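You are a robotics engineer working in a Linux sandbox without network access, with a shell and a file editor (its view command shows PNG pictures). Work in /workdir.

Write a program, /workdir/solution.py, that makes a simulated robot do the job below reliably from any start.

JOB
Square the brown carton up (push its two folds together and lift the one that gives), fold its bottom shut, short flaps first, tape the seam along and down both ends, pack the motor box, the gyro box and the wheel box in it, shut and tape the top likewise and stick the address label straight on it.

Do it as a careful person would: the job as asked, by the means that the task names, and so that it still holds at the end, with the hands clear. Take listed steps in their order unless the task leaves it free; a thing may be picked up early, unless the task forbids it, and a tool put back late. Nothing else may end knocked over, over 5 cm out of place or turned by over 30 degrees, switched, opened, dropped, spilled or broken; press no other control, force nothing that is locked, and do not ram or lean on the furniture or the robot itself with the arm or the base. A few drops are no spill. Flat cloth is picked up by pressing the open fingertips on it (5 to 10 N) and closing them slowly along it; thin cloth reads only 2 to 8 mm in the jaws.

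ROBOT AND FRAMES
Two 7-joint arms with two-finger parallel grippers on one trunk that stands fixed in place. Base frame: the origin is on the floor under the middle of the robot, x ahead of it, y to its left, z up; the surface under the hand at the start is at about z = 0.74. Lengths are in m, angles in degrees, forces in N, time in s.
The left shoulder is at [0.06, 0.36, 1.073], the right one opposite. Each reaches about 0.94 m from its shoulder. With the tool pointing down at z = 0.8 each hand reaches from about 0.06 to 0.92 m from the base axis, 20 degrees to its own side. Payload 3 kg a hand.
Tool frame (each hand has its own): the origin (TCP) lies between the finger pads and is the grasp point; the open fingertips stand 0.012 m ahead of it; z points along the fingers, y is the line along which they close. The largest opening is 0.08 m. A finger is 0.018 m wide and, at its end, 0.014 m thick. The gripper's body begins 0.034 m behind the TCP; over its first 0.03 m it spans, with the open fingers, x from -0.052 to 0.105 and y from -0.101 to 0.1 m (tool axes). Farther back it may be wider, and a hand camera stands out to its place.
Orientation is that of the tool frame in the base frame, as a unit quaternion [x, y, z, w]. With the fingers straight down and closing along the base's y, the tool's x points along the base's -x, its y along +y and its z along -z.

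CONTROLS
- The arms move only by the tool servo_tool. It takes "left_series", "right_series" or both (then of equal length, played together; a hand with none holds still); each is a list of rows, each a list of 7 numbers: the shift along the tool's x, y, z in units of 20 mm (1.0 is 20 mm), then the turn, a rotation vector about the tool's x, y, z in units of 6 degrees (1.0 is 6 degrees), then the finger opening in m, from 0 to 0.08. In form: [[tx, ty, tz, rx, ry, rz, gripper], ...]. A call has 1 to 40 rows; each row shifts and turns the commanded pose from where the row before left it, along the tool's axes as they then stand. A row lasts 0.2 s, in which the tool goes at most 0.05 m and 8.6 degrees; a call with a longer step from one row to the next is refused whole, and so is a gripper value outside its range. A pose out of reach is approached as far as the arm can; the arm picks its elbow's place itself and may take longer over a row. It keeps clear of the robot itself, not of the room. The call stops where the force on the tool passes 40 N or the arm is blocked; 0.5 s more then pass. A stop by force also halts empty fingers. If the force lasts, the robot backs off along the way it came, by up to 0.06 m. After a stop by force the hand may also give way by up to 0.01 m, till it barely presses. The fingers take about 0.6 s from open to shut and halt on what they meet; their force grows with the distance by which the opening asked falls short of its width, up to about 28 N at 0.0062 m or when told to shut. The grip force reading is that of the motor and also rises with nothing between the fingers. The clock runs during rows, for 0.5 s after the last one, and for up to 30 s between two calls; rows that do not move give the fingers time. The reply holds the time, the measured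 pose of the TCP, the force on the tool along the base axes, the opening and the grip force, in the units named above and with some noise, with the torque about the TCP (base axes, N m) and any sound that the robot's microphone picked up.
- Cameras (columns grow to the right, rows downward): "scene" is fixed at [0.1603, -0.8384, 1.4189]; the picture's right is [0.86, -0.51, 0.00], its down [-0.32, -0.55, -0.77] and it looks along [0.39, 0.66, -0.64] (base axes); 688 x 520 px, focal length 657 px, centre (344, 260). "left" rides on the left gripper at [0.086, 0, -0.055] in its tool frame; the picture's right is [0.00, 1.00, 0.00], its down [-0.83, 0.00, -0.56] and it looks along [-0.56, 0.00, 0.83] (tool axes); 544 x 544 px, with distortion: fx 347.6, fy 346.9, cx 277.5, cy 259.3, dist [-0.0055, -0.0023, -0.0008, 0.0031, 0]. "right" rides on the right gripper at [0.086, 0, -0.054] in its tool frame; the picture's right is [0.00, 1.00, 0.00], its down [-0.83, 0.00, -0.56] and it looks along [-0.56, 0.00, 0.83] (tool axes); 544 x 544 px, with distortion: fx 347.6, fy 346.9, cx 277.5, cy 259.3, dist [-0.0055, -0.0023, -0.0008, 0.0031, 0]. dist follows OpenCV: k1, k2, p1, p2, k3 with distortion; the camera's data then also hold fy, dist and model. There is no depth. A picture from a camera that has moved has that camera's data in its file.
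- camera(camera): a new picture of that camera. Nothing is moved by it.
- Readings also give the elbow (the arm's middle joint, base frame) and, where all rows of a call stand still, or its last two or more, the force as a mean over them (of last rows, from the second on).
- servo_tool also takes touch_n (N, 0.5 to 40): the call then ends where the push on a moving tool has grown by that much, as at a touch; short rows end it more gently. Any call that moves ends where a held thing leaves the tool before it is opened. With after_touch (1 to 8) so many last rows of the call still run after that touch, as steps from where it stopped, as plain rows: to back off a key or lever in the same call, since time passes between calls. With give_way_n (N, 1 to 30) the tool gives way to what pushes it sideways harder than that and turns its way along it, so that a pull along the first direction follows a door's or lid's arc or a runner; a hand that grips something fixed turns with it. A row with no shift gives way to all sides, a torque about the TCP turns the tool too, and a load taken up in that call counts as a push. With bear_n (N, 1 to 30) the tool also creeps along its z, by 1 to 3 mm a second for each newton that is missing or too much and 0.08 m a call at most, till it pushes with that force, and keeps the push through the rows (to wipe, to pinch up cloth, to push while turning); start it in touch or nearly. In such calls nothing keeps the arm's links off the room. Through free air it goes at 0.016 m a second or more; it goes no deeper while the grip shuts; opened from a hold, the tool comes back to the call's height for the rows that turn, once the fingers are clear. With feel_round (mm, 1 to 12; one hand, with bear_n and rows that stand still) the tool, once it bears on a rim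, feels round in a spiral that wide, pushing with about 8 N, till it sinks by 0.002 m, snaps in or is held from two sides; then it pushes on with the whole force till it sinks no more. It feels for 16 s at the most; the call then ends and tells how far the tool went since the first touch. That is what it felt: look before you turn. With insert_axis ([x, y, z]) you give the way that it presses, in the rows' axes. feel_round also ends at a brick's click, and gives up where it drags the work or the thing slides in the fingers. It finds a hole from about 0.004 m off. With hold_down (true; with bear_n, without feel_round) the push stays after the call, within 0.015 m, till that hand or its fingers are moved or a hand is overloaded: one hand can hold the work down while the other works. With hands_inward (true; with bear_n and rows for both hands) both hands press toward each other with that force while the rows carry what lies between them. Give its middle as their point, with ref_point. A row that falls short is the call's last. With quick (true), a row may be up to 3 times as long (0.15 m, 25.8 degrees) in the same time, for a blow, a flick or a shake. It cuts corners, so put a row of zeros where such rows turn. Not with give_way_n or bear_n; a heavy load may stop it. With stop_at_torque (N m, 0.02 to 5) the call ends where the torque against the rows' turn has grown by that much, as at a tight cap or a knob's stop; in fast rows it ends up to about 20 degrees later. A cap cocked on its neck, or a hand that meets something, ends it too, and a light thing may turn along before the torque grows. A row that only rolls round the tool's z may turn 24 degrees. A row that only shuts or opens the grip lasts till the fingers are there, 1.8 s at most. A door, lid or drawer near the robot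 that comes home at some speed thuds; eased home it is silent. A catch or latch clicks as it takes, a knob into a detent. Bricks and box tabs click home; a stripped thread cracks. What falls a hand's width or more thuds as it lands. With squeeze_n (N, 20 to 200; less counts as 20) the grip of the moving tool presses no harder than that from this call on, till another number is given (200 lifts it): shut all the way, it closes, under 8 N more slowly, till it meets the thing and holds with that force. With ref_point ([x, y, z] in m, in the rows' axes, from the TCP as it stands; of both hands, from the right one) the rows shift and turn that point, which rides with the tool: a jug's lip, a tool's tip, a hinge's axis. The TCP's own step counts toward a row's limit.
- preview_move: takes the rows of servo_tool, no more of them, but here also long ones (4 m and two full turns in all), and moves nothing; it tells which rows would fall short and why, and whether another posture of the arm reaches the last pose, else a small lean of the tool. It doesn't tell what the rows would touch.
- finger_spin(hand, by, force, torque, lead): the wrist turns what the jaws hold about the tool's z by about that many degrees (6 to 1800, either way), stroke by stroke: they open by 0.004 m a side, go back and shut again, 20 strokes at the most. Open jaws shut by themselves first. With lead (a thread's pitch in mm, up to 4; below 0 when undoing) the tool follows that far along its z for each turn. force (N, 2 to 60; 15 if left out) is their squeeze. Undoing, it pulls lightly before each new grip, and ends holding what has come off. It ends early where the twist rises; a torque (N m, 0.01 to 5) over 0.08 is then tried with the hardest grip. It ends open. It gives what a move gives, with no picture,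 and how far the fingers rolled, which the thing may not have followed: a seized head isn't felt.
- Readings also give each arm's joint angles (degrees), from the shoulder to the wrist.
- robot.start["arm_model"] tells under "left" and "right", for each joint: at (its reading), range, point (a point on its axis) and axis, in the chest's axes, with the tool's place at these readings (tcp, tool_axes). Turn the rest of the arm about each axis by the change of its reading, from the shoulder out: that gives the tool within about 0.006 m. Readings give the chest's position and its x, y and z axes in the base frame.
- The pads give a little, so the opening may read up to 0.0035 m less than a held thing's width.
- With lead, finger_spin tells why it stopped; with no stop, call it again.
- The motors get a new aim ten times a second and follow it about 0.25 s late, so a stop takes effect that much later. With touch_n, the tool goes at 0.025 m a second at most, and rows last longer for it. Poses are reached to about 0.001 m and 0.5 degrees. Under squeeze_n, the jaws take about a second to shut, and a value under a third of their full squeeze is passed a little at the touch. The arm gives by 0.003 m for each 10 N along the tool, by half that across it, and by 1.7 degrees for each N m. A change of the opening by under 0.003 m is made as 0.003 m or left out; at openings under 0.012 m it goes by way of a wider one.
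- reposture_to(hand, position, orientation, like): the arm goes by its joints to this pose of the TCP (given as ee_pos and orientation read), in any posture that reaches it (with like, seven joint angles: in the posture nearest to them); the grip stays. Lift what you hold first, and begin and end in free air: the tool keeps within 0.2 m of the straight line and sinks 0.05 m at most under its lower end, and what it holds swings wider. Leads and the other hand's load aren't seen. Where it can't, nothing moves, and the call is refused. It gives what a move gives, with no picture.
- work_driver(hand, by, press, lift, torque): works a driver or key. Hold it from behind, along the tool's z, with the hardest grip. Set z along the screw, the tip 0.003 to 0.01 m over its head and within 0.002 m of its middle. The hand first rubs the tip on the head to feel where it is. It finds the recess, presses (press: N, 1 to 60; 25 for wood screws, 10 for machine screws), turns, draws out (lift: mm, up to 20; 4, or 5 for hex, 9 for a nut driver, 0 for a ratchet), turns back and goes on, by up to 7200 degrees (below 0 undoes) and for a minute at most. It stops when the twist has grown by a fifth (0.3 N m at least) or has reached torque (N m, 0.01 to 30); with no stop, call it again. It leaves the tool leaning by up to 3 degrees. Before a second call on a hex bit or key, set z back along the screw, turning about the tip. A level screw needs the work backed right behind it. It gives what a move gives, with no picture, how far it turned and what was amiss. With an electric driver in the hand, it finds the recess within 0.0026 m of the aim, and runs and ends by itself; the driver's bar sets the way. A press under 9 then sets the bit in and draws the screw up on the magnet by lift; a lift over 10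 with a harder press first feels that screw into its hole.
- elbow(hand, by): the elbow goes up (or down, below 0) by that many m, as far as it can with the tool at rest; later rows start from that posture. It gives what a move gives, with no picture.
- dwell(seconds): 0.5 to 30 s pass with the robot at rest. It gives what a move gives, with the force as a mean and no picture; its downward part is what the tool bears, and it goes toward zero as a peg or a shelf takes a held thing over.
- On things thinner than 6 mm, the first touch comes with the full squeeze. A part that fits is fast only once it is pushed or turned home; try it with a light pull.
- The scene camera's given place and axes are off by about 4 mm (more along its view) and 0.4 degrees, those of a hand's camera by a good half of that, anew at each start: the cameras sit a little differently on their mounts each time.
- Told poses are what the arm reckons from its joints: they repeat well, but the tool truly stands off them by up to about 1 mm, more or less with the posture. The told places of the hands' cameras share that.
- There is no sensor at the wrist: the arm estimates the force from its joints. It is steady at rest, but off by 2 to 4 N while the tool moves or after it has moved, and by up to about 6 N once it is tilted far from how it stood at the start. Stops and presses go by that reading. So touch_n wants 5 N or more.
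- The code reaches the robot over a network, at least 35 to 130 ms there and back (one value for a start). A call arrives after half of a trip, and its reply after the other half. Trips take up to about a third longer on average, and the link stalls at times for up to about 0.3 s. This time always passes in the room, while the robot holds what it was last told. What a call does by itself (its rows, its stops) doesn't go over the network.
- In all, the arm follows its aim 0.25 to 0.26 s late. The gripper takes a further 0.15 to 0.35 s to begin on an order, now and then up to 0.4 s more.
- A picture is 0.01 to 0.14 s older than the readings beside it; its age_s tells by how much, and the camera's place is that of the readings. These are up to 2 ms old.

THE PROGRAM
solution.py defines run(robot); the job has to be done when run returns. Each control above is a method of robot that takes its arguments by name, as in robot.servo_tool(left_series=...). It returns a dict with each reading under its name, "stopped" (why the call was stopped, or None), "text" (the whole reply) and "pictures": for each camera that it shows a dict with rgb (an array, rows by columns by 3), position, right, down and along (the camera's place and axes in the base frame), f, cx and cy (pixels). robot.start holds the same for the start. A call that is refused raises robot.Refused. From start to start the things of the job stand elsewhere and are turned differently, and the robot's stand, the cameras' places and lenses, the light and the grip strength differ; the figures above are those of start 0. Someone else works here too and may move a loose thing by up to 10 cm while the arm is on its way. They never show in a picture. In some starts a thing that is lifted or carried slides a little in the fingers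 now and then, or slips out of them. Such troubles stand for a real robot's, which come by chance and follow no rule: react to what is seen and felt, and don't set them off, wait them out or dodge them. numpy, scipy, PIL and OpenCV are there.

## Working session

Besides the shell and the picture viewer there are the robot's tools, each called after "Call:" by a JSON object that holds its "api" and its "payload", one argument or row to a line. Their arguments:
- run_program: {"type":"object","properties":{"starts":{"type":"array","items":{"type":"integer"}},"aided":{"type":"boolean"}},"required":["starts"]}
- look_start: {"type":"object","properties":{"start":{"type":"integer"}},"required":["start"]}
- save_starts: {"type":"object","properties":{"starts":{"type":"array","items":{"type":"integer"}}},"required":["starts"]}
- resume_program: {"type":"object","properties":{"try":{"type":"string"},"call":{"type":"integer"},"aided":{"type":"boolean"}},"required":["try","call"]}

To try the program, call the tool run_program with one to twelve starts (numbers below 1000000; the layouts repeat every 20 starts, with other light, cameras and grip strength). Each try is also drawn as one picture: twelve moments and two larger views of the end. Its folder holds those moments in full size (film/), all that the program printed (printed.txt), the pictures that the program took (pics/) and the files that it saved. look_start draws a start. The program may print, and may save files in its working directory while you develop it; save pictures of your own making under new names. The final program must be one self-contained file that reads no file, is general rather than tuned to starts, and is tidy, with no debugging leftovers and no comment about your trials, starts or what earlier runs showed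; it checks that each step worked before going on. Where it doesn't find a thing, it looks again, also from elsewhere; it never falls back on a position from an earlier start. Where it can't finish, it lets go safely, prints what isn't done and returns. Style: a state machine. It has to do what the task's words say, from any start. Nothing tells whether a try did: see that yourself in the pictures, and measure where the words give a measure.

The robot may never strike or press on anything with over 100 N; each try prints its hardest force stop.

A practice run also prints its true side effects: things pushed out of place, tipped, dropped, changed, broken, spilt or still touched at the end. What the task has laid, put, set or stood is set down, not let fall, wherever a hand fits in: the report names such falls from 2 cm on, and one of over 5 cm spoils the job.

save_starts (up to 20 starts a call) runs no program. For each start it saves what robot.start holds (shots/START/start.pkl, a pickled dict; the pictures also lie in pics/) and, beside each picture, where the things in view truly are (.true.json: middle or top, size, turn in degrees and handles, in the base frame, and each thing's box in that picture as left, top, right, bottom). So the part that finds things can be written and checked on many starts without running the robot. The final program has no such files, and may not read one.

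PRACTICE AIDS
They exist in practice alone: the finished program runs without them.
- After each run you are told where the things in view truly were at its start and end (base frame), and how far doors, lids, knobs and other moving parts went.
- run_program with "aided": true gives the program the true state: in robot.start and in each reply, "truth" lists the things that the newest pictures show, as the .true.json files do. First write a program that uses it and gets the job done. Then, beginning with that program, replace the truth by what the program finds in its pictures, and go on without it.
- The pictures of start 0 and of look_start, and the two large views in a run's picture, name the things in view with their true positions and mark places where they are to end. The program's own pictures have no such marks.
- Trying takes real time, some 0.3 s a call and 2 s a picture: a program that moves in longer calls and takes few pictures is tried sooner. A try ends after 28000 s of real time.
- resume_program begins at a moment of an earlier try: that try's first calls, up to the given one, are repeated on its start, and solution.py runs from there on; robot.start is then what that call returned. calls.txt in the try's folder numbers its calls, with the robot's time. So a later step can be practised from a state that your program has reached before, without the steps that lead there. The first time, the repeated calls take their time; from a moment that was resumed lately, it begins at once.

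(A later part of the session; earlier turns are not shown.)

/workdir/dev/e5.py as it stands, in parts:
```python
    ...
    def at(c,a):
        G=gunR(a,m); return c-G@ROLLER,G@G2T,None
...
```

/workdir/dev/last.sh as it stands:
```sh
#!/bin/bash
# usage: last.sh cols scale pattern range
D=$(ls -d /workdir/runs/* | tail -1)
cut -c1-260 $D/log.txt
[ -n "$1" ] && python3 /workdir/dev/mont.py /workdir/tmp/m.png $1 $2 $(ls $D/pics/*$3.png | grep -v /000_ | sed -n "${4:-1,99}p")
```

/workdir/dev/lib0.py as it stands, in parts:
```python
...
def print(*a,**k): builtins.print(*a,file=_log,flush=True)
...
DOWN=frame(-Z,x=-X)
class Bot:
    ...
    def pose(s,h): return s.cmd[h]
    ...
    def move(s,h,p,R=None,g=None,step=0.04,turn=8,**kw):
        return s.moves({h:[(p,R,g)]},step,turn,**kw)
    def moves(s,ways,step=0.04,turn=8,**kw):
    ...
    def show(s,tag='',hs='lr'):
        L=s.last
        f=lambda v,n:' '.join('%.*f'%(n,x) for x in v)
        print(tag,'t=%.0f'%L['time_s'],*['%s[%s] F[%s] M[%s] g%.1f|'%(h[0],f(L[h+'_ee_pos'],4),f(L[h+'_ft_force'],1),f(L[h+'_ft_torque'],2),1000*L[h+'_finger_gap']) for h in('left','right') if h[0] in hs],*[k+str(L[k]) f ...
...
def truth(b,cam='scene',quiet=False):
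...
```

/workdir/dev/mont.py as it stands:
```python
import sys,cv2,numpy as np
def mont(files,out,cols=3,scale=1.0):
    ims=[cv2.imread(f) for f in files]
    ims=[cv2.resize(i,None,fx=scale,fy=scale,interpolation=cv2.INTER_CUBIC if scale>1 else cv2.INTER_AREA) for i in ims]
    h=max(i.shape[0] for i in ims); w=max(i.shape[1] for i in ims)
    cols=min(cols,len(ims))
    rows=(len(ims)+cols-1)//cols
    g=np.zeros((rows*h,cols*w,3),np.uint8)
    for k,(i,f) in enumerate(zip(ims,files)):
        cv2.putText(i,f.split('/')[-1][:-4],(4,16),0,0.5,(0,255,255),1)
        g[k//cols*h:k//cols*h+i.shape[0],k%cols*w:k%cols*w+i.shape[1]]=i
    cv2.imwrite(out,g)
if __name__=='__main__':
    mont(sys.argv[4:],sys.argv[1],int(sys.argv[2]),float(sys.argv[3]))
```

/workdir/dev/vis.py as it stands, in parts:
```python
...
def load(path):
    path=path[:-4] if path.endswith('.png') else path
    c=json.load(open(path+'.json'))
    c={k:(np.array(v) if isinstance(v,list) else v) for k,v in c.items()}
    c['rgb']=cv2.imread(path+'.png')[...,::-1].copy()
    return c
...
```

View /workdir/start0/pics/000_scene.png

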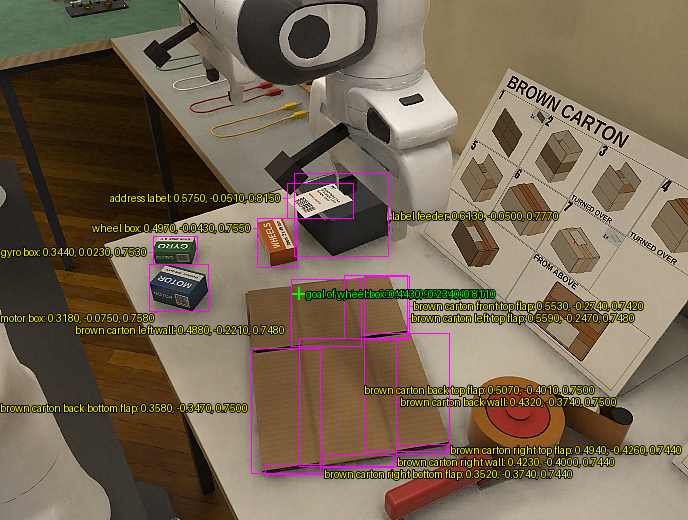

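```bash
cd /workdir; ls tmp pics; ls runs/008_start6 runs/008_start6/pics | head -50; cat runs/008_start6/log.txt | cut -c1-250; cat runs/008_start6/calls.txt | cut -c1-100
```

```text
pics:

tmp:
g0.png
g1.png
g2.png
g3.png
m.png
m2.png
runs/008_start6:
calls.txt
film
film.png
pics
printed.txt
solution.py

runs/008_start6/pics:
000_left.json
000_left.png
000_right.json
000_right.png
000_scene.json
000_scene.png
010_left.json
010_left.png
012_left.json
012_left.png
014_left.json
014_left.png
016_left.json
016_left.png
019_left.json
019_left.png
020_scene.json
020_scene.png
022_left.json
022_left.png
024_left.json
024_left.png
026_left.json
026_left.png
028_left.json
028_left.png
031_left.json
031_left.png
033_left.json
033_left.png
035_left.json
035_left.png
037_left.json
037_left.png
040_left.json
040_left.png
042_scene.json
042_scene.png
1 3.2 s servo_tool
2 4.8 s servo_tool
3 6.5 s servo_tool
4 7.3 s servo_tool
5 8.7 s servo_tool
6 10.6 s servo_tool
7 12.0 s servo_tool
8 12.1 s camera
9 13.7 s servo_tool
10 13.8 s camera
11 15.4 s servo_tool
12 15.4 s camera
13 17.0 s servo_tool
14 17.1 s camera
15 18.7 s servo_tool
16 18.8 s camera
17 18.8 s camera
18 19.8 s servo_tool
19 19.9 s camera
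20 20.9 s servo_tool
21 21.0 s camera
22 22.0 s servo_tool
23 22.1 s camera
24 23.1 s servo_tool
25 23.2 s camera
26 24.1 s servo_tool
27 24.2 s camera
28 25.2 s servo_tool
29 25.3 s camera
30 26.3 s servo_tool
31 26.4 s camera
32 27.4 s servo_tool
33 27.4 s camera
34 29.2 s servo_tool
35 29.3 s camera
36 32.9 s dwell
37 33.0 s cameracat: runs/008_start6/log.txt: No such file or directory
```

```bash
cd /workdir; python3 -c "
import pickle,numpy as np
np.set_printoptions(suppress=True,precision=4,linewidth=200)
s=pickle.load(open('shots/0/start.pkl','rb'))
m=s['arm_model']
print([k for k in s])
for h in m:
    print(h, type(m[h]))
    if isinstance(m[h],dict):
        for k,v in m[h].items():
            if isinstance(v,list) and isinstance(v[0],dict):
                for j in v: print('  ',j)
            else: print('  ',k,v)
    else: print(m[h])
for i in range(20):
    s=pickle.load(open('shots/%d/start.pkl'%i,'rb'))
    print(i,np.array(s['left_ee_pos']),np.array(s['right_ee_pos']),s['chest position'],s['left_joint angles'],s['right_joint angles'])
"
```

```text
['stopped', 'text', 'time_s', 'left_ee_pos', 'left_orientation', 'left_ft_force', 'left_ft_torque', 'left_finger_gap', 'left_finger_force', 'left_joint angles', 'left_elbow', 'right_ee_pos', 'right_orientation', 'right_ft_force', 'right_ft_torque', 'right_finger_gap', 'right_finger_force', 'right_joint angles', 'right_elbow', 'chest position', 'chest axes', 'pictures', 'arm_model']
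left <class 'dict'>
   at [29.52, -0.9, 4.67, 132.43, 0.12, 48.55, 34.1]
   range [[-164.0, 164.0], [-99.0, 99.0], [-164.0, 164.0], [6.0, 174.0], [-164.0, 164.0], [-33.0, 179.0], [-209.0, 119.0]]
   point [[0.06, 0.36, 0.0], [0.06, 0.36, 0.0], [0.0557, 0.3624, 0.316], [0.1239, 0.3161, 0.3172], [0.4071, 0.124, 0.1244], [0.4071, 0.124, 0.1244], [0.4798, 0.0748, 0.0172]]
   axis [[0.0, 0.0, -1.0], [0.4928, 0.8702, 0.0], [0.0136, -0.0077, -0.9999], [0.5619, 0.8272, 0.0013], [-0.6196, 0.4199, 0.6631], [0.5607, 0.828, -0.0003], [0.0014, -0.0006, 1.0]]
   slides [False, False, False, False, False, False, False]
   tcp [0.4797, 0.0748, -0.0828]
   tool_axes [[-1.0, 0.0001, 0.0014], [0.0001, 1.0, 0.0006], [-0.0014, 0.0006, -1.0]]
right <class 'dict'>
   at [-2.18, -22.88, 0.49, 147.35, 0.28, 55.5, -1.97]
   range [[-164.0, 164.0], [-99.0, 99.0], [-164.0, 164.0], [6.0, 174.0], [-164.0, 164.0], [-33.0, 179.0], [-209.0, 119.0]]
   point [[0.06, -0.36, 0.0], [0.06, -0.36, 0.0], [-0.0628, -0.3553, 0.2911], [0.0132, -0.3575, 0.3232], [0.3763, -0.369, 0.1739], [0.3763, -0.369, 0.1739], [0.4643, -0.3719, 0.067]]
   axis [[0.0, 0.0, 1.0], [0.0381, 0.9993, 0.0], [-0.3886, 0.0148, 0.9213], [0.0303, 0.9995, -0.0033], [0.824, -0.0268, -0.5659], [0.033, 0.9995, 0.0007], [0.0006, 0.0007, -1.0]]
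   slides [False, False, False, False, False, False, False]
   tcp [0.4644, -0.3718, -0.033]
   tool_axes [[-1.0, -0.0014, -0.0006], [-0.0014, 1.0, 0.0007], [0.0006, 0.0007, -1.0]]
0 [0.4799 0.0745 0.9902] [ 0.4644 -0.3719  1.0401] [0.0002, 0.0001, 1.0731] [29.5, -0.9, 4.7, 132.4, 0.1, 48.5, 34.1] [-2.2, -22.9, 0.5, 147.4, 0.3, 55.5, -2.0]
1 [ 0.6234 -0.0033  0.9877] [ 0.4427 -0.4548  1.0212] [0.0001, 0.0001, 1.0728] [27.6, 25.7, 6.1, 95.4, -3.0, 59.0, 34.7] [-14.7, -23.3, 0.7, 150.7, 0.4, 52.6, -14.2]
2 [0.5013 0.1559 1.0835] [ 0.5019 -0.2163  1.0183] [-0.0, -0.0001, 1.073] [18.6, -11.0, 6.0, 129.1, 1.3, 61.9, 23.8] [12.6, -10.4, 5.4, 138.7, 1.2, 51.7, 17.0]
3 [0.4063 0.0578 1.0548] [ 0.5242 -0.4252  1.0316] [-0.0001, 0.0, 1.073] [32.9, -14.1, 7.9, 136.6, 2.2, 57.4, 39.3] [-8.2, -10.8, 0.2, 137.0, 0.0, 53.8, -8.1]
4 [0.6273 0.15   1.084 ] [ 0.5344 -0.3584  1.0728] [0.0001, 0.0001, 1.0728] [17.3, 9.4, 3.3, 104.6, -0.6, 66.1, 20.8] [0.2, -12.5, -0.1, 132.3, 0.0, 60.2, 0.2]
5 [0.4737 0.2012 1.042 ] [ 0.6483 -0.2198  1.0186] [-0.0, 0.0001, 1.0729] [13.0, -16.1, 7.8, 140.6, 2.6, 55.4, 19.0] [8.9, 12.6, 4.7, 110.2, -1.1, 57.4, 14.3]
6 [0.5028 0.169  0.9945] [ 0.472  -0.2528  1.0259] [-0.0, 0.0001, 1.073] [16.7, -5.4, 6.7, 137.0, 0.8, 48.3, 22.8] [6.5, -18.1, 7.9, 145.0, 3.1, 52.9, 12.2]
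7 [0.6261 0.2657 1.0186] [ 0.5099 -0.277   0.9964] [-0.0, 0.0002, 1.0731] [5.1, 7.6, 4.5, 117.1, -0.7, 55.4, 10.0] [5.1, -9.7, 5.3, 141.5, 1.2, 48.2, 9.5]
8 [0.5896 0.2157 1.0565] [ 0.5175 -0.2692  1.0617] [-0.0001, 0.0, 1.0731] [10.2, 1.0, 5.0, 119.5, -0.1, 59.5, 15.2] [5.8, -13.3, 5.3, 134.9, 1.4, 58.3, 10.2]
9 [0.4902 0.2555 1.0359] [ 0.627  -0.2172  1.0502] [-0.0001, -0.0, 1.0731] [5.9, -15.7, 7.6, 141.2, 2.5, 54.4, 11.8] [9.8, 7.3, 4.5, 112.4, -0.7, 60.3, 14.6]
10 [0.518  0.1907 1.0414] [ 0.607  -0.3346  1.0618] [0.0, 0.0, 1.0729] [15.2, -8.1, 5.0, 132.5, 0.9, 55.6, 19.6] [1.6, 0.5, 1.0, 119.4, 0.0, 60.0, 2.5]
11 [0.5802 0.1878 0.9845] [ 0.4915 -0.257   0.9805] [-0.0, 0.0, 1.0729] [11.2, 6.0, 7.3, 124.6, -1.0, 49.4, 19.0] [7.9, -10.4, 5.6, 145.0, 1.4, 45.4, 12.4]
12 [0.5431 0.2003 0.9999] [ 0.5643 -0.3082  1.0563] [0.0001, -0.0, 1.0729] [13.5, -1.6, 4.7, 131.7, 0.1, 49.9, 18.3] [2.6, -5.9, 3.2, 127.8, 0.4, 58.2, 5.5]
13 [0.5033 0.1029 1.0575] [ 0.4714 -0.3163  1.0483] [0.0001, 0.0, 1.0729] [23.4, -5.1, 6.6, 126.6, 0.6, 58.5, 29.7] [0.9, -21.8, 5.0, 145.0, 2.2, 56.8, 4.3]
14 [0.4635 0.3299 1.0583] [ 0.6377 -0.1755  1.0411] [-0.0002, -0.0, 1.0729] [2.5, -24.2, 1.7, 145.6, 0.8, 58.6, 3.6] [12.6, 11.5, 5.4, 108.2, -1.2, 60.3, 18.5]
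15 [0.6368 0.2814 1.0655] [ 0.5408 -0.2724  1.0229] [0.0001, 0.0001, 1.0728] [5.7, 6.2, 2.2, 111.6, -0.3, 62.2, 7.9] [6.0, -6.8, 4.3, 134.0, 0.7, 52.7, 9.8]
16 [0.5829 0.2094 1.0839] [ 0.4374 -0.2965  0.9866] [0.0001, 0.0001, 1.0732] [11.0, -1.1, 5.0, 117.8, 0.1, 63.3, 16.0] [5.1, -22.0, 4.6, 155.2, 2.3, 46.7, 7.8]
17 [0.5622 0.1262 1.0103] [ 0.4681 -0.334   1.0619] [0.0, 0.0001, 1.073] [20.3, 4.9, 4.7, 121.9, -0.5, 53.3, 25.3] [1.1, -23.6, 2.4, 144.5, 0.9, 59.1, 2.6]
18 [0.5478 0.1418 1.0585] [ 0.5258 -0.3844  1.0084] [-0.0001, 0.0001, 1.0731] [18.6, -1.5, 5.5, 122.2, 0.2, 59.4, 24.1] [-3.3, -9.2, 0.4, 139.1, 0.1, 50.1, -3.1]
19 [0.5387 0.1366 1.0662] [ 0.4641 -0.2926  1.0108] [-0.0, 0.0, 1.0731] [20.1, -2.9, 4.8, 122.7, 0.3, 60.2, 24.8] [4.9, -19.5, 4.6, 148.9, 2.0, 50.5, 7.9]
```

```bash
cd /workdir; cat > dev/kin.py <<'EOF'
import pickle,numpy as np,math
from scipy.spatial.transform import Rotation as Rot
np.set_printoptions(suppress=True,precision=3,linewidth=200)
_M=pickle.load(open('/workdir/shots/0/start.pkl','rb'))['arm_model']
CH=np.array([0,0,1.073])
def V(*a): return np.array(a,float)
def unit(v): v=np.asarray(v,float); return v/np.linalg.norm(v)
def rod(a,t):
    K=np.array([[0,-a[2],a[1]],[a[2],0,-a[0]],[-a[1],a[0],0]]); return np.eye(3)+math.sin(t)*K+(1-math.cos(t))*K@K
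def rot(a,d): return rod(unit(a),math.radians(d))
def frame(z, x=None, y=None):
    z=unit(z)
    if x is not None:
        x=np.asarray(x,float); x=unit(x-z*(x@z)); y=np.cross(z,x)
    else:
        y=np.asarray(y,float); y=unit(y-z*(y@z)); x=np.cross(y,z)
    return np.column_stack([x,y,z])
X,Y,Z=np.eye(3); DOWN=frame(-Z,x=-X)
class Arm:
    def __init__(s,h):
        m=_M[h]; s.at=np.array(m['at']); s.lim=np.array(m['range']); s.P=np.array(m['point'])+CH; s.A=np.array([unit(a) for a in m['axis']])
        s.tcp=np.array(m['tcp'])+CH; s.R=Rot.from_matrix(np.array(m['tool_axes']).T).as_matrix(); s.h=h
        s.home=V(10,0,0,130,0,55,10)
    def fk(s,q):
        R=np.eye(3); t=np.zeros(3); P=[];A=[]
        for i in range(7):
            P.append(R@s.P[i]+t); A.append(R@s.A[i])
            r=rod(s.A[i],math.radians(q[i]-s.at[i])); t=R@(s.P[i]-r@s.P[i])+t; R=R@r
        return R@s.tcp+t,R@s.R,np.array(P),np.array(A)
    def ik(s,p,R,q,n=60,bias=0.0):
        q=np.array(q,float)
        for it in range(n):
            pp,RR,P,A=s.fk(q); e=np.r_[p-pp,0.2*Rot.from_matrix(R@RR.T).as_rotvec()]
            if np.linalg.norm(e)<2e-4 and (bias==0 or it>25): return q,True
            J=np.vstack([np.cross(A,pp-P).T,0.2*A.T]); Ji=J.T@np.linalg.inv(J@J.T+1e-4*np.eye(6))
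            dq=np.degrees(Ji@e)
            if bias:
                mid=s.lim.mean(1); half=(s.lim[:,1]-s.lim[:,0])/2; u=(q-mid)/half
                dq+=(np.eye(7)-Ji@J)@(-bias*(u**5*60+ (q-s.home)/half*np.array([1,.3,2,.3,.3,.3,0])*3)) *(it<22)
            dq*=min(1,15/max(1e-9,abs(dq).max())); q=np.clip(q+dq,s.lim[:,0]+1,s.lim[:,1]-1)
        return q,np.linalg.norm(e)<1e-3
    def margin(s,q): return np.minimum(q-s.lim[:,0],s.lim[:,1]-q).min()
    def path(s,poses,q=None,bias=1.0,show=True):
        q=s.home if q is None else q; out=[]; p0,R0=s.fk(q)[:2]
        for p,R in poses:
            w=Rot.from_matrix(R0.T@R).as_rotvec(); n=int(max(np.linalg.norm(p-p0)/0.04,np.degrees(np.linalg.norm(w))/10))+1; good=True
            for k in range(1,n+1):
                q,ok=s.ik(p0+(p-p0)*k/n,R0@Rot.from_rotvec(w*k/n).as_matrix(),q,bias=bias); good&=ok
            p0,R0=p,R; out.append((q,ok))
            if show:
                P=s.fk(q)[2]; print(s.h[0],'ok ' if good else ('end' if ok else 'BAD'),np.round(q).astype(int),'m%3d'%s.margin(q),'elb',P[3].round(2),'wr',P[4].round(2))
        return out
    def capsules(s,q):
        p,R,P,A=s.fk(q)
        return [(P[0],P[2],0.065),(P[2],P[3],0.065),(P[3],P[4],0.065),(P[4],P[6]-R[:,2]*0.107,0.06),(P[6]-R[:,2]*0.14,P[6]-R[:,2]*0.03,0.05)]
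L=Arm('left'); Rr=Arm('right')
EOF
cat > tmp/k1.py <<'EOF'
import sys; sys.path.insert(0,'dev')
from kin import *
print('primitive A, right, pointing +x')
for y in (-0.15,):
  for x in (0.38,0.45):
    for sx in (1,-1):
        R=frame(X,x=Y*sx); Rd=rot(Y,90)@R
        Rr.path([(V(x,y,1.0),Rd),(V(x,y,0.875),R)])
print('primitive A, right, pointing +y / diag')
for a in (90,60,45,30):
    d=rot(Z,a)@X; n=np.cross(Z,d)
    for sx in (1,-1):
        R=frame(d,x=n*sx); Rd=rot(n,90)@R; c=V(0.52,-0.12,0)-0.1*d
        print(a,sx); Rr.path([(c+Z*1.0,Rd),(c+Z*0.875,R)])
EOF
python3 tmp/k1.py
```

```text
primitive A, right, pointing +x
r ok  [-39 -62  67 149  57  77  80] m 24 elb [-0.1  -0.13  1.25] wr [ 0.29 -0.13  1.21]
r BAD [-22 -98 142 147 131 -13 101] m  1 elb [-0.2  -0.2   0.96] wr [ 0.15 -0.16  0.79]
r ok  [ 26 -24   8 154   4  49 -60] m 19 elb [ 0.01 -0.37  1.4 ] wr [ 0.3  -0.19  1.21]
r ok  [  44   18   16  165 -121   96   90] m  8 elb [ 0.17 -0.22  1.35] wr [ 0.17 -0.15  0.96]
r ok  [-55 -58  74 139  58  76  76] m 35 elb [-0.02 -0.1   1.26] wr [ 0.36 -0.13  1.21]
r BAD [-29 -98 129 138 163  -4  62] m  1 elb [-0.18 -0.16  0.98] wr [ 0.17 -0.07  0.81]
r ok  [ 23 -12   6 144   2  49 -63] m 30 elb [ 0.07 -0.35  1.4 ] wr [ 0.37 -0.19  1.21]
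r ok  [  42   19    6  159 -132   90   87] m 14 elb [ 0.19 -0.23  1.34] wr [ 0.24 -0.15  0.96]
primitive A, right, pointing +y / diag
90 1
r ok  [ 14  -6   3 137   0  49  17] m 37 elb [ 0.11 -0.34  1.4 ] wr [ 0.44 -0.25  1.21]
r ok  [-13  32   4 130  80  91 -72] m 44 elb [ 0.29 -0.41  1.3 ] wr [ 0.49 -0.43  0.96]
90 -1
r BAD [-86 -98  68 130  84 113 118] m  1 elb [ 0.11 -0.04  1.06] wr [ 0.45 -0.18  1.21]
r end [-132  -56  122  130  109  131  111] m  7 elb [ 0.3  -0.19  1.21] wr [ 0.49 -0.43  0.96]
60 1
r ok  [  7 -14  13 145   4  49  47] m 29 elb [ 0.06 -0.34  1.4 ] wr [ 0.39 -0.23  1.21]
r ok  [-22  22  16 154 113  83 -88] m 19 elb [ 0.25 -0.41  1.34] wr [ 0.36 -0.38  0.96]
60 -1
r ok  [  24  -13   -3  145   -1   49 -129] m 29 elb [ 0.07 -0.36  1.4 ] wr [ 0.39 -0.24  1.21]
r BAD [  79  -98 -131  159  -36   -3 -187] m  1 elb [ 0.06 -0.67  0.98] wr [ 0.29 -0.36  0.88]
45 1
r ok  [ -6 -18  29 147  11  49  60] m 27 elb [ 0.04 -0.32  1.4 ] wr [ 0.36 -0.21  1.21]
r ok  [ -50   28   46  162  130   76 -104] m 12 elb [ 0.23 -0.48  1.32] wr [ 0.32 -0.35  0.96]
45 -1
r ok  [  22  -16    1  147    1   49 -112] m 26 elb [ 0.05 -0.36  1.4 ] wr [ 0.37 -0.23  1.21]
r BAD [ -82  -48  120  170  163  104 -208] m  1 elb [ 0.1  -0.09  1.25] wr [ 0.25 -0.29  0.96]
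30 1
r ok  [-33 -32  59 146  33  56  62] m 27 elb [-0.01 -0.23  1.36] wr [ 0.35 -0.17  1.21]
r end [ -74   63   57  164  138   65 -142] m 10 elb [ 0.21 -0.63  1.17] wr [ 0.29 -0.33  0.93]
30 -1
r ok  [ 23 -17   4 148   2  49 -94] m 25 elb [ 0.05 -0.36  1.4 ] wr [ 0.35 -0.21  1.21]
r BAD [ -91   98   34  167  -39  -32 -206] m  1 elb [ 0.1  -0.66  0.96] wr [ 0.2  -0.3   0.88]
```

```bash
cd /workdir; cat > dev/e6.py <<'EOF'
def run(robot):
    b=Bot(robot)
    o=V(0.498,-0.112,0.74); ex=rot(Z,-95)@X; ey=np.cross(Z,ex)
    P=lambda s,h,w=0:o+ex*s+Z*h+ey*w
    # friction test
    R=frame(-Z,y=ey); p=P(0.07,0.011+0.012)
    b.move('right',p+0.05*Z,R,0.06); b.move('right',p+0.005*Z); b.show('free','r')
    b.move('right',p-0.01*Z,step=0.003,touch_n=6); b.show('touch','r')
    p=b.pose('right')[0]-0.002*Z
    b.move('right',p); b.show('press','r')
    for d in (0.01,0.02,0.01,0,-0.01,0.001):
        b.move('right',p+ex*d,step=0.005); b.show('drag %g'%d,'r')
    b.move('right',p+0.06*Z); b.show('free','r'); T=truth(b,'right')
    o=V(*T['C']['centre'][:2],0.74); ex=rot(Z,T['C']['yaw'])@X; ey=np.cross(Z,ex)
    def tool(d,tilt,s): # leaning back from push direction d; camera inside s=1
        z=-Z*math.cos(math.radians(tilt))+d*math.sin(math.radians(tilt))
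        return frame(z,x=d*s)
    KL=V(-0.009,0,0.012); KR=V(0.009,0,0.012)
    RL=tool(ex,9,-1); RR=tool(-ex,20,1)
    pl=P(-0.102,0.003)-RL@KL; pr=P(0.24,0.0082)-RR@KR
    b.moves({'left':[(pl+0.1*Z,RL,0.04)],'right':[(pr+0.1*Z,RR,0.04)]}); b.show('above')
    b.moves({'left':[(pl+0.005*Z,RL,0.04)],'right':[(pr,RR,0.04)]},step=0.02); b.show('down')
    p,R=b.pose('left'); b.move('left',p-0.015*Z,R,step=0.002,touch_n=6); b.show('table')
    b.move('left',b.pose('left')[0]-0.001*Z)
    b.move('right',pr-ex*0.02,RR,step=0.005); b.show('near')
    b.move('right',pr-ex*0.034,RR,step=0.002); b.show('push')
    p0=b.pose('right')[0]
    last=2
    for a in [20,40,55]:
        way=[]
        for t in np.arange(last+2,a+0.1,2):
            d=0.135*(ex*(math.cos(math.radians(t))-1)+Z*(math.sin(math.radians(t))-0.035))+ex*0.008*min(1,max(0,(t-10)/20))
            way.append((p0+d,RR,None))
        last=a
        b.moves({'right':way}); b.show('a=%d'%a); truth(b,'left')
    p,R=b.pose('right')
    for k in range(1,5):
        b.move('right',p-0.002*k*Z); b.show('down'); truth(b,'left')
EOF
cat dev/lib0.py dev/e6.py > solution.py
```

```text
(no output)
```

Call:
{"api": "run_program", "payload": {
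  "starts": [6],
  "aided": true
}}

```text
start 6: the program ran to its end; ended at 34 s after 32 calls; force stops 0; side effects: parcel right is still touched; parcel back is still touched; parcel left is still touched; picture: runs/011_start6/film.png
truly, at the start (base frame, m): brown carton middle [0.498, -0.112, 0.742], turned -95.0 degrees; motor box middle [0.377, 0.095, 0.758], turned -157.0 degrees; brown carton inside top [0.46, -0.108, 0.811], turned -95.0 degrees; gyro box middle [0.496, 0.084, 0.753], turned 31.0 degrees; wheel box middle [0.512, 0.195, 0.755], turned -133.0 degrees; address label middle [0.63, 0.109, 0.815], turned -59.0 degrees; label feeder middle [0.663, 0.128, 0.777], turned -59.0 degrees; brown carton back wall middle [0.486, -0.246, 0.75], turned to 178.0 degrees (shut 90.0, open 0.0); brown carton right wall middle [0.483, -0.274, 0.744], turned to 2.0 degrees (shut 90.0, open 0.0); brown carton back bottom flap middle [0.407, -0.238, 0.75], turned to 0.0 degrees (shut 90.0, open 0.0); brown carton right bottom flap middle [0.408, -0.266, 0.744], turned to -0.0 degrees (shut 90.0, open 0.0); brown carton back top flap middle [0.564, -0.253, 0.75], turned to 0.0 degrees (shut 90.0, open 0.0); brown carton right top flap middle [0.558, -0.28, 0.744], turned to -0.0 degrees (shut 90.0, open 0.0); brown carton front bottom flap middle [0.42, -0.104, 0.742], turned to 0.0 degrees (shut 90.0, open 0.0); brown carton left wall middle [0.501, -0.084, 0.748], turned to 2.0 degrees (shut 90.0, open 0.0); brown carton front top flap middle [0.577, -0.119, 0.742], turned to 0.0 degrees (shut 90.0, open 0.0)
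truly, at the end (base frame, m): brown carton middle [0.502, -0.099, 0.742], turned -95.0 degrees; motor box middle [0.377, 0.095, 0.758], turned -157.0 degrees; gyro box middle [0.496, 0.084, 0.753], turned 31.0 degrees; address label middle [0.63, 0.109, 0.815], turned -59.0 degrees; brown carton left wall middle [0.506, -0.043, 0.8], turned to 53.8 degrees (shut 90.0, open 0.0); brown carton left bottom flap middle [0.431, -0.037, 0.8], turned to 0.0 degrees (shut 90.0, open 0.0); brown carton left top flap middle [0.581, -0.049, 0.8], turned to 0.0 degrees (shut 90.0, open 0.0); brown carton back wall middle [0.495, -0.179, 0.854], turned to 126.2 degrees (shut 90.0, open 0.0); brown carton right bottom flap middle [0.416, -0.229, 0.797], turned to -0.0 degrees (shut 90.0, open 0.0); brown carton back bottom flap middle [0.416, -0.172, 0.854], turned to 0.0 degrees (shut 90.0, open 0.0); brown carton front bottom flap middle [0.423, -0.093, 0.742], turned to 0.1 degrees (shut 90.0, open 0.0); brown carton front top flap middle [0.581, -0.106, 0.742], turned to 0.1 degrees (shut 90.0, open 0.0); brown carton back top flap middle [0.574, -0.186, 0.854], turned to 0.0 degrees (shut 90.0, open 0.0); label feeder middle [0.663, 0.128, 0.777], turned -59.0 degrees; red tape gun middle [0.59, -0.449, 0.769], turned -9.0 degrees; carton leaflet middle [0.874, -0.14, 0.873], turned -90.0 degrees
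truly, parts that move: brown carton back wall turns from 90 (shut) to 0 (open) degrees: 178 at the start, 124.1 to 178 on the way, 126.2 at the end; brown carton right wall turns from 90 (shut) to 0 (open) degrees: 2 at the start, 2 to 55.9 on the way, 53.8 at the end; brown carton back bottom flap turns from 90 (shut) to 0 (open) degrees: 0 at the start, 0 to 0 on the way, 0 at the end; brown carton right bottom flap turns from 90 (shut) to 0 (open) degrees: -0 at the start, -0 to -0 on the way, -0 at the end; brown carton back top flap turns from 90 (shut) to 0 (open) degrees: 0 at the start, 0 to 0 on the way, 0 at the end; brown carton right top flap turns from 90 (shut) to 0 (open) degrees: -0 at the start, -0 to -0 on the way, -0 at the end; brown carton front bottom flap turns from 90 (shut) to 0 (open) degrees: 0 at the start, 0 to 0.1 on the way, 0.1 at the end; brown carton left wall turns from 90 (shut) to 0 (open) degrees: 2 at the start, 2 to 55.9 on the way, 53.8 at the end
```

```bash
cd /workdir; dev/last.sh; tail -12 $(ls -d runs/* | tail -1)/calls.txt
```

```text
free t=4 r[0.4915 -0.1817 0.7685] F[-0.6 -1.2 0.1] M[0.15 -0.10 -0.04] g60.1|
   STOP stopped in row 4 (right hand): the force on the tool changed by as much as was asked; the commanded pose now l
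touch t=5 r[0.4909 -0.1814 0.7647] F[-0.8 -0.4 1.4] M[0.07 -0.12 -0.10] g60.1|
press t=6 r[0.4917 -0.1816 0.7644] F[-3.1 -0.6 5.8] M[-0.05 -0.10 -0.15] g60.1|
drag 0.01 t=7 r[0.4913 -0.1915 0.7645] F[0.1 1.1 5.5] M[0.04 0.19 -0.14] g60.1|
drag 0.02 t=8 r[0.4904 -0.2010 0.7645] F[-1.3 1.5 5.1] M[-0.35 0.01 -0.10] g60.1|
drag 0.01 t=9 r[0.4910 -0.1925 0.7646] F[-0.8 -1.9 5.6] M[-0.13 -0.37 -0.02] g60.1|
drag 0 t=10 r[0.4919 -0.1830 0.7644] F[-1.7 -3.6 5.0] M[-0.16 -0.31 -0.09] g60.1|
drag -0.01 t=11 r[0.4924 -0.1723 0.7645] F[-1.1 -2.5 3.9] M[0.14 -0.37 -0.03] g60.1|
drag 0.001 t=12 r[0.4920 -0.1818 0.7645] F[-0.7 2.4 4.5] M[-0.17 -0.04 -0.11] g60.1|
free t=13 r[0.4911 -0.1820 0.8222] F[-1.6 -0.3 -1.3] M[-0.21 -0.17 -0.37] g60.1|
   truth bw=178 rw=2 bbf=0 lw=2 btf=0 fbf=0.1 ftf=0.1 rbf=-0 rtf=-0 lbf=0 | C [0.499, -0.11, 0.742] yaw -95.0 tilt 0
above t=16 l[0.5087 0.0026 0.8534] F[0.6 1.5 0.6] M[-0.24 -0.03 0.16] g40.2| r[0.4763 -0.3624 0.8570] F[-0.4 0.3 -2.6] M[0.06 0.22 -0.16] g40.2|
down t=18 l[0.5088 0.0025 0.7584] F[0.7 0.3 1.2] M[-0.08 0.07 0.13] g40.2| r[0.4763 -0.3615 0.7564] F[-0.6 -1.7 0.3] M[0.19 -0.09 -0.18] g40.2|
   STOP stopped in row 5 (left hand): the force on the tool changed by as much as was asked; the commanded pose now li
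table t=20 l[0.5091 0.0027 0.7532] F[1.5 -0.4 1.9] M[0.01 0.10 0.06] g40.2| r[0.4761 -0.3617 0.7563] F[-0.7 -1.9 -0.4] M[0.16 -0.14 -0.18] g40.2|
near t=22 l[0.5096 0.0042 0.7533] F[2.0 2.1 4.5] M[0.17 0.28 0.04] g40.2| r[0.4779 -0.3427 0.7566] F[-1.4 -4.8 -0.6] M[0.27 -0.16 -0.22] g40.2|
push t=24 l[0.5110 0.0096 0.7534] F[2.9 16.1 6.5] M[0.16 0.12 -0.21] g40.2| r[0.4792 -0.3362 0.7568] F[-3.0 -21.2 0.4] M[0.03 -0.16 0.10] g40.2|
a=20 t=26 l[0.5108 0.0095 0.7534] F[2.7 16.0 5.7] M[0.15 0.16 -0.16] g40.2| r[0.4800 -0.3284 0.7991] F[-2.3 -15.1 1.4] M[0.24 0.00 -0.22] g40.2|
   truth lw=20.4 rw=20.4 lbf=0 ltf=0 bw=159.6 rbf=-0 rtf=-0 fbf=0.1 bbf=0 ftf=0.1 btf=0 | C [0.502, -0.096, 0.742] yaw -95.0 tilt 0
a=40 t=29 l[0.5102 0.0075 0.7534] F[2.5 11.4 5.4] M[0.12 0.13 -0.06] g40.2| r[0.4823 -0.3071 0.8402] F[-2.8 -10.1 4.0] M[0.10 -0.06 -0.13] g40.2|
   truth lw=40.9 rw=40.9 lbf=0 ltf=0 bw=139.1 rbf=-0 rtf=-0 bbf=0 fbf=0.1 ftf=0.1 btf=0 | C [0.501, -0.098, 0.742] yaw -95.0 tilt 0
a=55 t=31 l[0.5102 0.0072 0.7534] F[2.4 10.7 5.5] M[0.11 0.10 0.01] g40.2| r[0.4848 -0.2822 0.8632] F[-3.0 -7.4 6.7] M[-0.04 -0.29 -0.37] g40.2|
   truth lw=55.9 rw=55.9 lbf=0 ltf=0 bw=124.1 rbf=-0 rtf=-0 bbf=0 fbf=0.1 ftf=0.1 btf=0 | C [0.502, -0.099, 0.742] yaw -95.0 tilt 0
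down t=32 l[0.5102 0.0072 0.7534] F[2.3 10.7 5.6] M[0.11 0.12 0.00] g40.2| r[0.4848 -0.2823 0.8631] F[-2.6 -9.2 10.0] M[0.03 -0.17 -0.32] g40.2|
   truth lw=55.9 rw=55.8 lbf=0 ltf=0 bw=124.2 rbf=-0 rtf=-0 bbf=0 fbf=0.1 ftf=0.1 btf=0 | C [0.502, -0.099, 0.742] yaw -95.0 tilt 0
down t=33 l[0.5102 0.0072 0.7534] F[2.5 10.8 5.7] M[0.10 0.12 -0.01] g40.2| r[0.4846 -0.2833 0.8624] F[-4.4 -11.1 13.7] M[0.01 -0.14 -0.18] g40.2|
   truth lw=55.3 rw=55.3 lbf=0 ltf=0 bw=124.7 rbf=-0 rtf=-0 bbf=0 fbf=0.1 ftf=0.1 btf=0 | C [0.502, -0.099, 0.742] yaw -95.0 tilt 0
down t=34 l[0.5102 0.0072 0.7534] F[3.1 10.5 4.7] M[0.09 0.13 -0.02] g40.2| r[0.4850 -0.2842 0.8614] F[-5.7 -13.2 17.0] M[0.02 0.05 -0.11] g40.2|
   truth lw=54.7 rw=54.7 lbf=0 ltf=0 bw=125.3 rbf=-0 rtf=-0 bbf=0 fbf=0.1 ftf=0.1 btf=0 | C [0.502, -0.099, 0.742] yaw -95.0 tilt 0
down t=34 l[0.5102 0.0072 0.7534] F[2.5 11.0 5.6] M[0.08 0.09 0.02] g40.2| r[0.4850 -0.2861 0.8600] F[-6.6 -15.5 20.1] M[-0.01 0.15 -0.05] g40.2|
   truth lw=53.8 rw=53.8 lbf=0 ltf=0 bw=126.2 rbf=-0 rtf=-0 bbf=0 fbf=0.1 ftf=0.1 btf=0 | C [0.502, -0.099, 0.742] yaw -95.0 tilt 0
21 28.8 s servo_tool
22 28.9 s camera
23 30.9 s servo_tool
24 30.9 s camera
25 31.7 s servo_tool
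26 31.8 s camera
27 32.6 s servo_tool
28 32.7 s camera
29 33.5 s servo_tool
30 33.5 s camera
31 34.3 s servo_tool
32 34.4 s camera
```

```bash
cd /workdir; cat > dev/e7.py <<'EOF'
def run(robot):
    b=Bot(robot); b.grip={'left':0.04,'right':0.04}
    o=V(0.502,-0.099,0.74); ex=rot(Z,-95)@X; ey=np.cross(Z,ex)
    pl,RL=b.pose('left'); p0,RR=b.pose('right')
    B=pl+RL@V(-0.052,0,-0.036)-o; sB,hB=B@ex,B[2]
    print('B',sB,hB,'tipR',(p0+RR@V(0.009,0,0.012)-o)@ex,(p0+RR@V(0.009,0,0.012)-o)[2])
    def sL(t):
        t=math.radians(t); return max(-0.095,sB+(0.0035-(hB-0.0035)*math.cos(t))/math.sin(t))
    def fold(t,s): t=math.radians(t); return ex*(s+0.135*math.cos(t))+Z*0.135*math.sin(t)
    f0=fold(55.9,-0.095)
    last=56
    for a in [66,76,86,96]:
        b.moves({'right':[(p0+fold(t,sL(t))-f0,RR,None) for t in np.arange(last+2,a+0.1,2)]}); last=a
        b.show('a=%d'%a); truth(b,'left')
    b.move('left',pl-ex*0.07+Z*0.03); b.show('left off'); truth(b,'left')
    s=sL(96)
    for a in [110,122]:
        b.moves({'right':[(p0+fold(t,s)-f0,RR,None) for t in np.arange(last+2,a+0.1,2)]}); last=a
        b.show('a=%d'%a); truth(b,'left')
    for a in [106,90]:
        b.moves({'right':[(p0+fold(t,s)-f0,RR,None) for t in np.arange(last-2,a-0.1,-2)]}); last=a
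        b.show('a=%d'%a); truth(b,'left')
    b.move('right',b.pose('right')[0]+0.04*Z+0.02*ex,step=0.01); b.show('off'); truth(b,'left'); truth(b)
EOF
cat dev/lib0.py dev/e7.py > solution.py
```

```text
(no output)
```

Call:
{"api": "resume_program", "payload": {
  "try": "011_start6",
  "call": 23,
  "aided": true
}}

```text
start 6: the program ran to its end; ended at 49 s after 21 calls; force stops 0; side effects: none; picture: runs/012_start6/film.png
truly, at the start (base frame, m): brown carton middle [0.498, -0.112, 0.742], turned -95.0 degrees; motor box middle [0.377, 0.095, 0.758], turned -157.0 degrees; brown carton inside top [0.46, -0.108, 0.811], turned -95.0 degrees; gyro box middle [0.496, 0.084, 0.753], turned 31.0 degrees; wheel box middle [0.512, 0.195, 0.755], turned -133.0 degrees; address label middle [0.63, 0.109, 0.815], turned -59.0 degrees; label feeder middle [0.663, 0.128, 0.777], turned -59.0 degrees; brown carton back wall middle [0.486, -0.246, 0.75], turned to 178.0 degrees (shut 90.0, open 0.0); brown carton right wall middle [0.483, -0.274, 0.744], turned to 2.0 degrees (shut 90.0, open 0.0); brown carton back bottom flap middle [0.407, -0.238, 0.75], turned to 0.0 degrees (shut 90.0, open 0.0); brown carton right bottom flap middle [0.408, -0.266, 0.744], turned to -0.0 degrees (shut 90.0, open 0.0); brown carton back top flap middle [0.564, -0.253, 0.75], turned to 0.0 degrees (shut 90.0, open 0.0); brown carton right top flap middle [0.558, -0.28, 0.744], turned to -0.0 degrees (shut 90.0, open 0.0); brown carton front bottom flap middle [0.42, -0.104, 0.742], turned to 0.0 degrees (shut 90.0, open 0.0); brown carton left wall middle [0.501, -0.084, 0.748], turned to 2.0 degrees (shut 90.0, open 0.0); brown carton front top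 flap middle [0.577, -0.119, 0.742], turned to 0.0 degrees (shut 90.0, open 0.0)
truly, at the end (base frame, m): brown carton middle [0.506, -0.038, 0.742], turned -95.0 degrees; motor box middle [0.377, 0.095, 0.758], turned -157.0 degrees; gyro box middle [0.499, 0.098, 0.753], turned 25.0 degrees; wheel box middle [0.512, 0.195, 0.755], turned -133.0 degrees; address label middle [0.638, 0.139, 0.815], turned -72.0 degrees; brown carton left wall middle [0.511, 0.016, 0.798], turned to 51.2 degrees (shut 90.0, open 0.0); brown carton left bottom flap middle [0.436, 0.023, 0.798], turned to 0.0 degrees (shut 90.0, open 0.0); brown carton left top flap middle [0.586, 0.01, 0.798], turned to 0.0 degrees (shut 90.0, open 0.0); brown carton front bottom flap middle [0.427, -0.031, 0.742], turned to 0.2 degrees (shut 90.0, open 0.0); brown carton front top flap middle [0.585, -0.045, 0.742], turned to 0.2 degrees (shut 90.0, open 0.0); brown carton right wall middle [0.494, -0.176, 0.795], turned to 51.2 degrees (shut 90.0, open 0.0); brown carton back wall middle [0.499, -0.122, 0.851], turned to 128.8 degrees (shut 90.0, open 0.0); label feeder middle [0.666, 0.138, 0.777], turned -64.0 degrees; brown carton right bottom flap middle [0.419, -0.169, 0.795], turned to -0.0 degrees (shut 90.0, open 0.0); brown carton right top flap middle [0.569, -0.182, 0.795], turned to -0.0 degrees (shut 90.0, open 0.0); brown carton back bottom flap middle [0.42, -0.115, 0.851], turned to 0.0 degrees (shut 90.0, open 0.0)
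truly, parts that move: brown carton back wall turns from 90 (shut) to 0 (open) degrees: 178 at the start, 77.7 to 178 on the way, 128.8 at the end; brown carton right wall turns from 90 (shut) to 0 (open) degrees: 2 at the start, 2 to 102.3 on the way, 51.2 at the end; brown carton back bottom flap turns from 90 (shut) to 0 (open) degrees: 0 at the start, 0 to 0 on the way, 0 at the end; brown carton right bottom flap turns from 90 (shut) to 0 (open) degrees: -0 at the start, -0 to -0 on the way, -0 at the end; brown carton back top flap turns from 90 (shut) to 0 (open) degrees: 0 at the start, 0 to 0 on the way, 0 at the end; brown carton right top flap turns from 90 (shut) to 0 (open) degrees: -0 at the start, -0 to -0 on the way, -0 at the end; brown carton front bottom flap turns from 90 (shut) to 0 (open) degrees: 0 at the start, 0 to 0.2 on the way, 0.2 at the end; brown carton left wall turns from 90 (shut) to 0 (open) degrees: 2 at the start, 2 to 102.3 on the way, 51.2 at the end
```

```bash
cd /workdir; dev/last.sh 4 0.5 left
```

```text
B -0.060690050585453334 0.05667399576553844 tipR 0.1714840026199918 0.11486211849731232
a=66 t=32 l[0.5096 0.0050 0.7535] F[2.0 7.4 4.1] M[-0.35 0.15 0.00] g40.2| r[0.4845 -0.2747 0.8729] F[-0.8 -5.5 -0.2] M[0.09 -0.15 -0.28] g40.2|
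   truth lw=60.2 rw=60.2 lbf=0 ltf=0 bw=119.9 rbf=-0 rtf=-0 bbf=0 fbf=0.1 btf=0 ftf=0.1 | C [0.501, -0.103, 0.743] yaw -95.0 tilt 1
a=76 t=34 l[0.5103 0.0076 0.7546] F[0.4 13.8 7.3] M[-1.11 0.04 -0.09] g40.2| r[0.4861 -0.2648 0.8803] F[-1.4 -11.4 0.5] M[-0.02 0.00 -0.24] g40.2|
   truth lw=64.8 rw=64.8 lbf=0 ltf=0 bw=115.2 rbf=-0 rtf=-0 bbf=0 btf=0 fbf=0.1 ftf=0.1 | C [0.501, -0.104, 0.744] yaw -95.0 tilt 1
a=86 t=36 l[0.5120 0.0082 0.7572] F[1.6 18.1 13.5] M[-1.48 0.18 0.00] g40.2| r[0.4873 -0.2514 0.8839] F[-1.6 -13.9 1.3] M[0.09 -0.22 -0.31] g40.2|
   truth lw=76.8 rw=76.8 lbf=0 ltf=0 bw=103.3 rbf=-0 rtf=-0 bbf=0 btf=0 fbf=0.1 ftf=0.1 | C [0.501, -0.114, 0.742] yaw -95.0 tilt 0
a=96 t=38 l[0.5132 0.0106 0.7579] F[1.5 23.5 15.8] M[-1.78 0.14 -0.02] g40.2| r[0.4890 -0.2386 0.8872] F[-1.3 -16.8 7.2] M[0.10 -0.13 -0.11] g40.2|
   truth lw=85.4 rw=85.4 lbf=0 ltf=0 bw=94.6 rbf=-0 rtf=-0 bbf=0 btf=0 fbf=0.1 ftf=0.1 | C [0.501, -0.121, 0.742] yaw -95.0 tilt 0
left off t=39 l[0.5148 0.0726 0.7820] F[0.4 -0.4 2.4] M[-0.03 0.09 0.06] g40.2| r[0.4894 -0.2334 0.8878] F[-0.1 -4.0 9.8] M[0.34 -0.25 -0.03] g40.2|
   truth rw=87.7 lw=87.7 rbf=-0 bw=92.3 rtf=-0 lbf=0 ltf=0 bbf=0 btf=0 fbf=0.2 | C [0.5, -0.121, 0.742] yaw -95.0 tilt 0
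a=110 t=41 l[0.5145 0.0729 0.7821] F[0.4 -0.4 2.2] M[0.00 0.07 0.00] g40.2| r[0.4922 -0.1999 0.8855] F[-3.7 1.6 23.5] M[0.42 -0.16 -0.28] g40.2|
   truth rw=102.3 lw=102.3 rbf=-0 rtf=-0 bw=77.7 lbf=0 ltf=0 bbf=0 btf=0 fbf=0.2 | C [0.5, -0.121, 0.742] yaw -95.0 tilt 0
a=122 t=43 l[0.5153 0.0742 0.7820] F[0.5 3.2 2.6] M[-0.09 -0.02 0.07] g40.2| r[0.4923 -0.1774 0.8622] F[-1.9 -5.5 0.9] M[0.05 -0.11 0.00] g40.2|
   truth rw=93 lw=93 rbf=-0 lbf=0 rtf=-0 ltf=0 bw=87 bbf=0 btf=0 fbf=0.2 | C [0.503, -0.073, 0.742] yaw -95.0 tilt 0
a=106 t=45 l[0.5150 0.0727 0.7820] F[0.9 0.2 2.4] M[-0.05 0.05 0.14] g40.2| r[0.4899 -0.2104 0.8792] F[-1.1 1.2 -1.1] M[-0.08 0.07 -0.20] g40.2|
   truth lw=51.3 rw=51.3 bw=128.7 lbf=0 ltf=0 rbf=-0 rtf=-0 bbf=0 btf=0 fbf=0.2 ftf=0.2 | C [0.506, -0.038, 0.742] yaw -95.0 tilt 0
a=90 t=47 l[0.5150 0.0728 0.7819] F[1.0 0.3 2.3] M[-0.06 0.05 0.14] g40.2| r[0.4867 -0.2475 0.8837] F[0.0 1.0 0.1] M[-0.24 0.09 -0.16] g40.2|
   truth lw=51.2 lbf=0 ltf=0 rw=51.2 bw=128.8 rbf=-0 rtf=-0 fbf=0.2 ftf=0.2 bbf=0 btf=0 | C [0.506, -0.038, 0.742] yaw -95.0 tilt 0
off t=49 l[0.5151 0.0729 0.7819] F[1.5 0.3 2.4] M[-0.08 0.09 0.12] g40.2| r[0.4848 -0.2682 0.9232] F[-0.2 -0.2 -1.1] M[-0.01 0.27 -0.25] g40.2|
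   truth lw=51.2 lbf=0 ltf=0 fbf=0.2 ftf=0.2 rw=51.2 bw=128.8 rbf=-0 rtf=-0 bbf=0 | C [0.506, -0.038, 0.742] yaw -95.0 tilt 0
   truth lw=51.2 lbf=0 ltf=0 fbf=0.2 ftf=0.2 bw=128.8 rbf=-0 bbf=0 btf=0 | C [0.506, -0.038, 0.742] yaw -95.0 tilt 0
```

```bash
cd /workdir; sed -n '22,40p' runs/012_start6/calls.txt | tr '\n' ';'; cat > dev/e8.py <<'EOF'
def run(robot):
    b=Bot(robot); b.grip={'left':0.04,'right':0.04}
    ex=rot(Z,-95)@X
    p0,RR=b.pose('right')
    for k in range(4):
        b.last=robot.dwell(seconds=15); b.show('dwell','r'); truth(b,'left')
    def fold(t): t=math.radians(t); return ex*(0.135*math.cos(t))+Z*0.135*math.sin(t)
    last=88
    for a in [76,64,52,40]:
        b.moves({'right':[(p0+fold(t)-fold(88)+ex*0.004+Z*0.002,RR,None) for t in np.arange(last-2,a-0.1,-2)]}); last=a
        b.show('a=%d'%a,'r'); truth(b,'left')
    b.move('right',b.pose('right')[0]+0.04*Z+0.04*ex,step=0.01); b.show('off'); truth(b,'left')
    b.last=robot.dwell(seconds=30);truth(b,'left')
EOF
cat dev/lib0.py dev/e8.py > solution.py
```

```text
22 28.9 s camera;23 30.9 s servo_tool;24 32.4 s servo_tool;25 32.5 s camera;26 34.1 s servo_tool;27 34.2 s camera;28 35.8 s servo_tool;29 35.9 s camera;30 37.5 s servo_tool;31 37.5 s camera;32 38.7 s servo_tool;33 38.8 s camera;34 40.7 s servo_tool;35 40.8 s camera;36 42.6 s servo_tool;37 42.7 s camera;38 44.9 s servo_tool;39 44.9 s camera;40 47.1 s servo_tool;
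```

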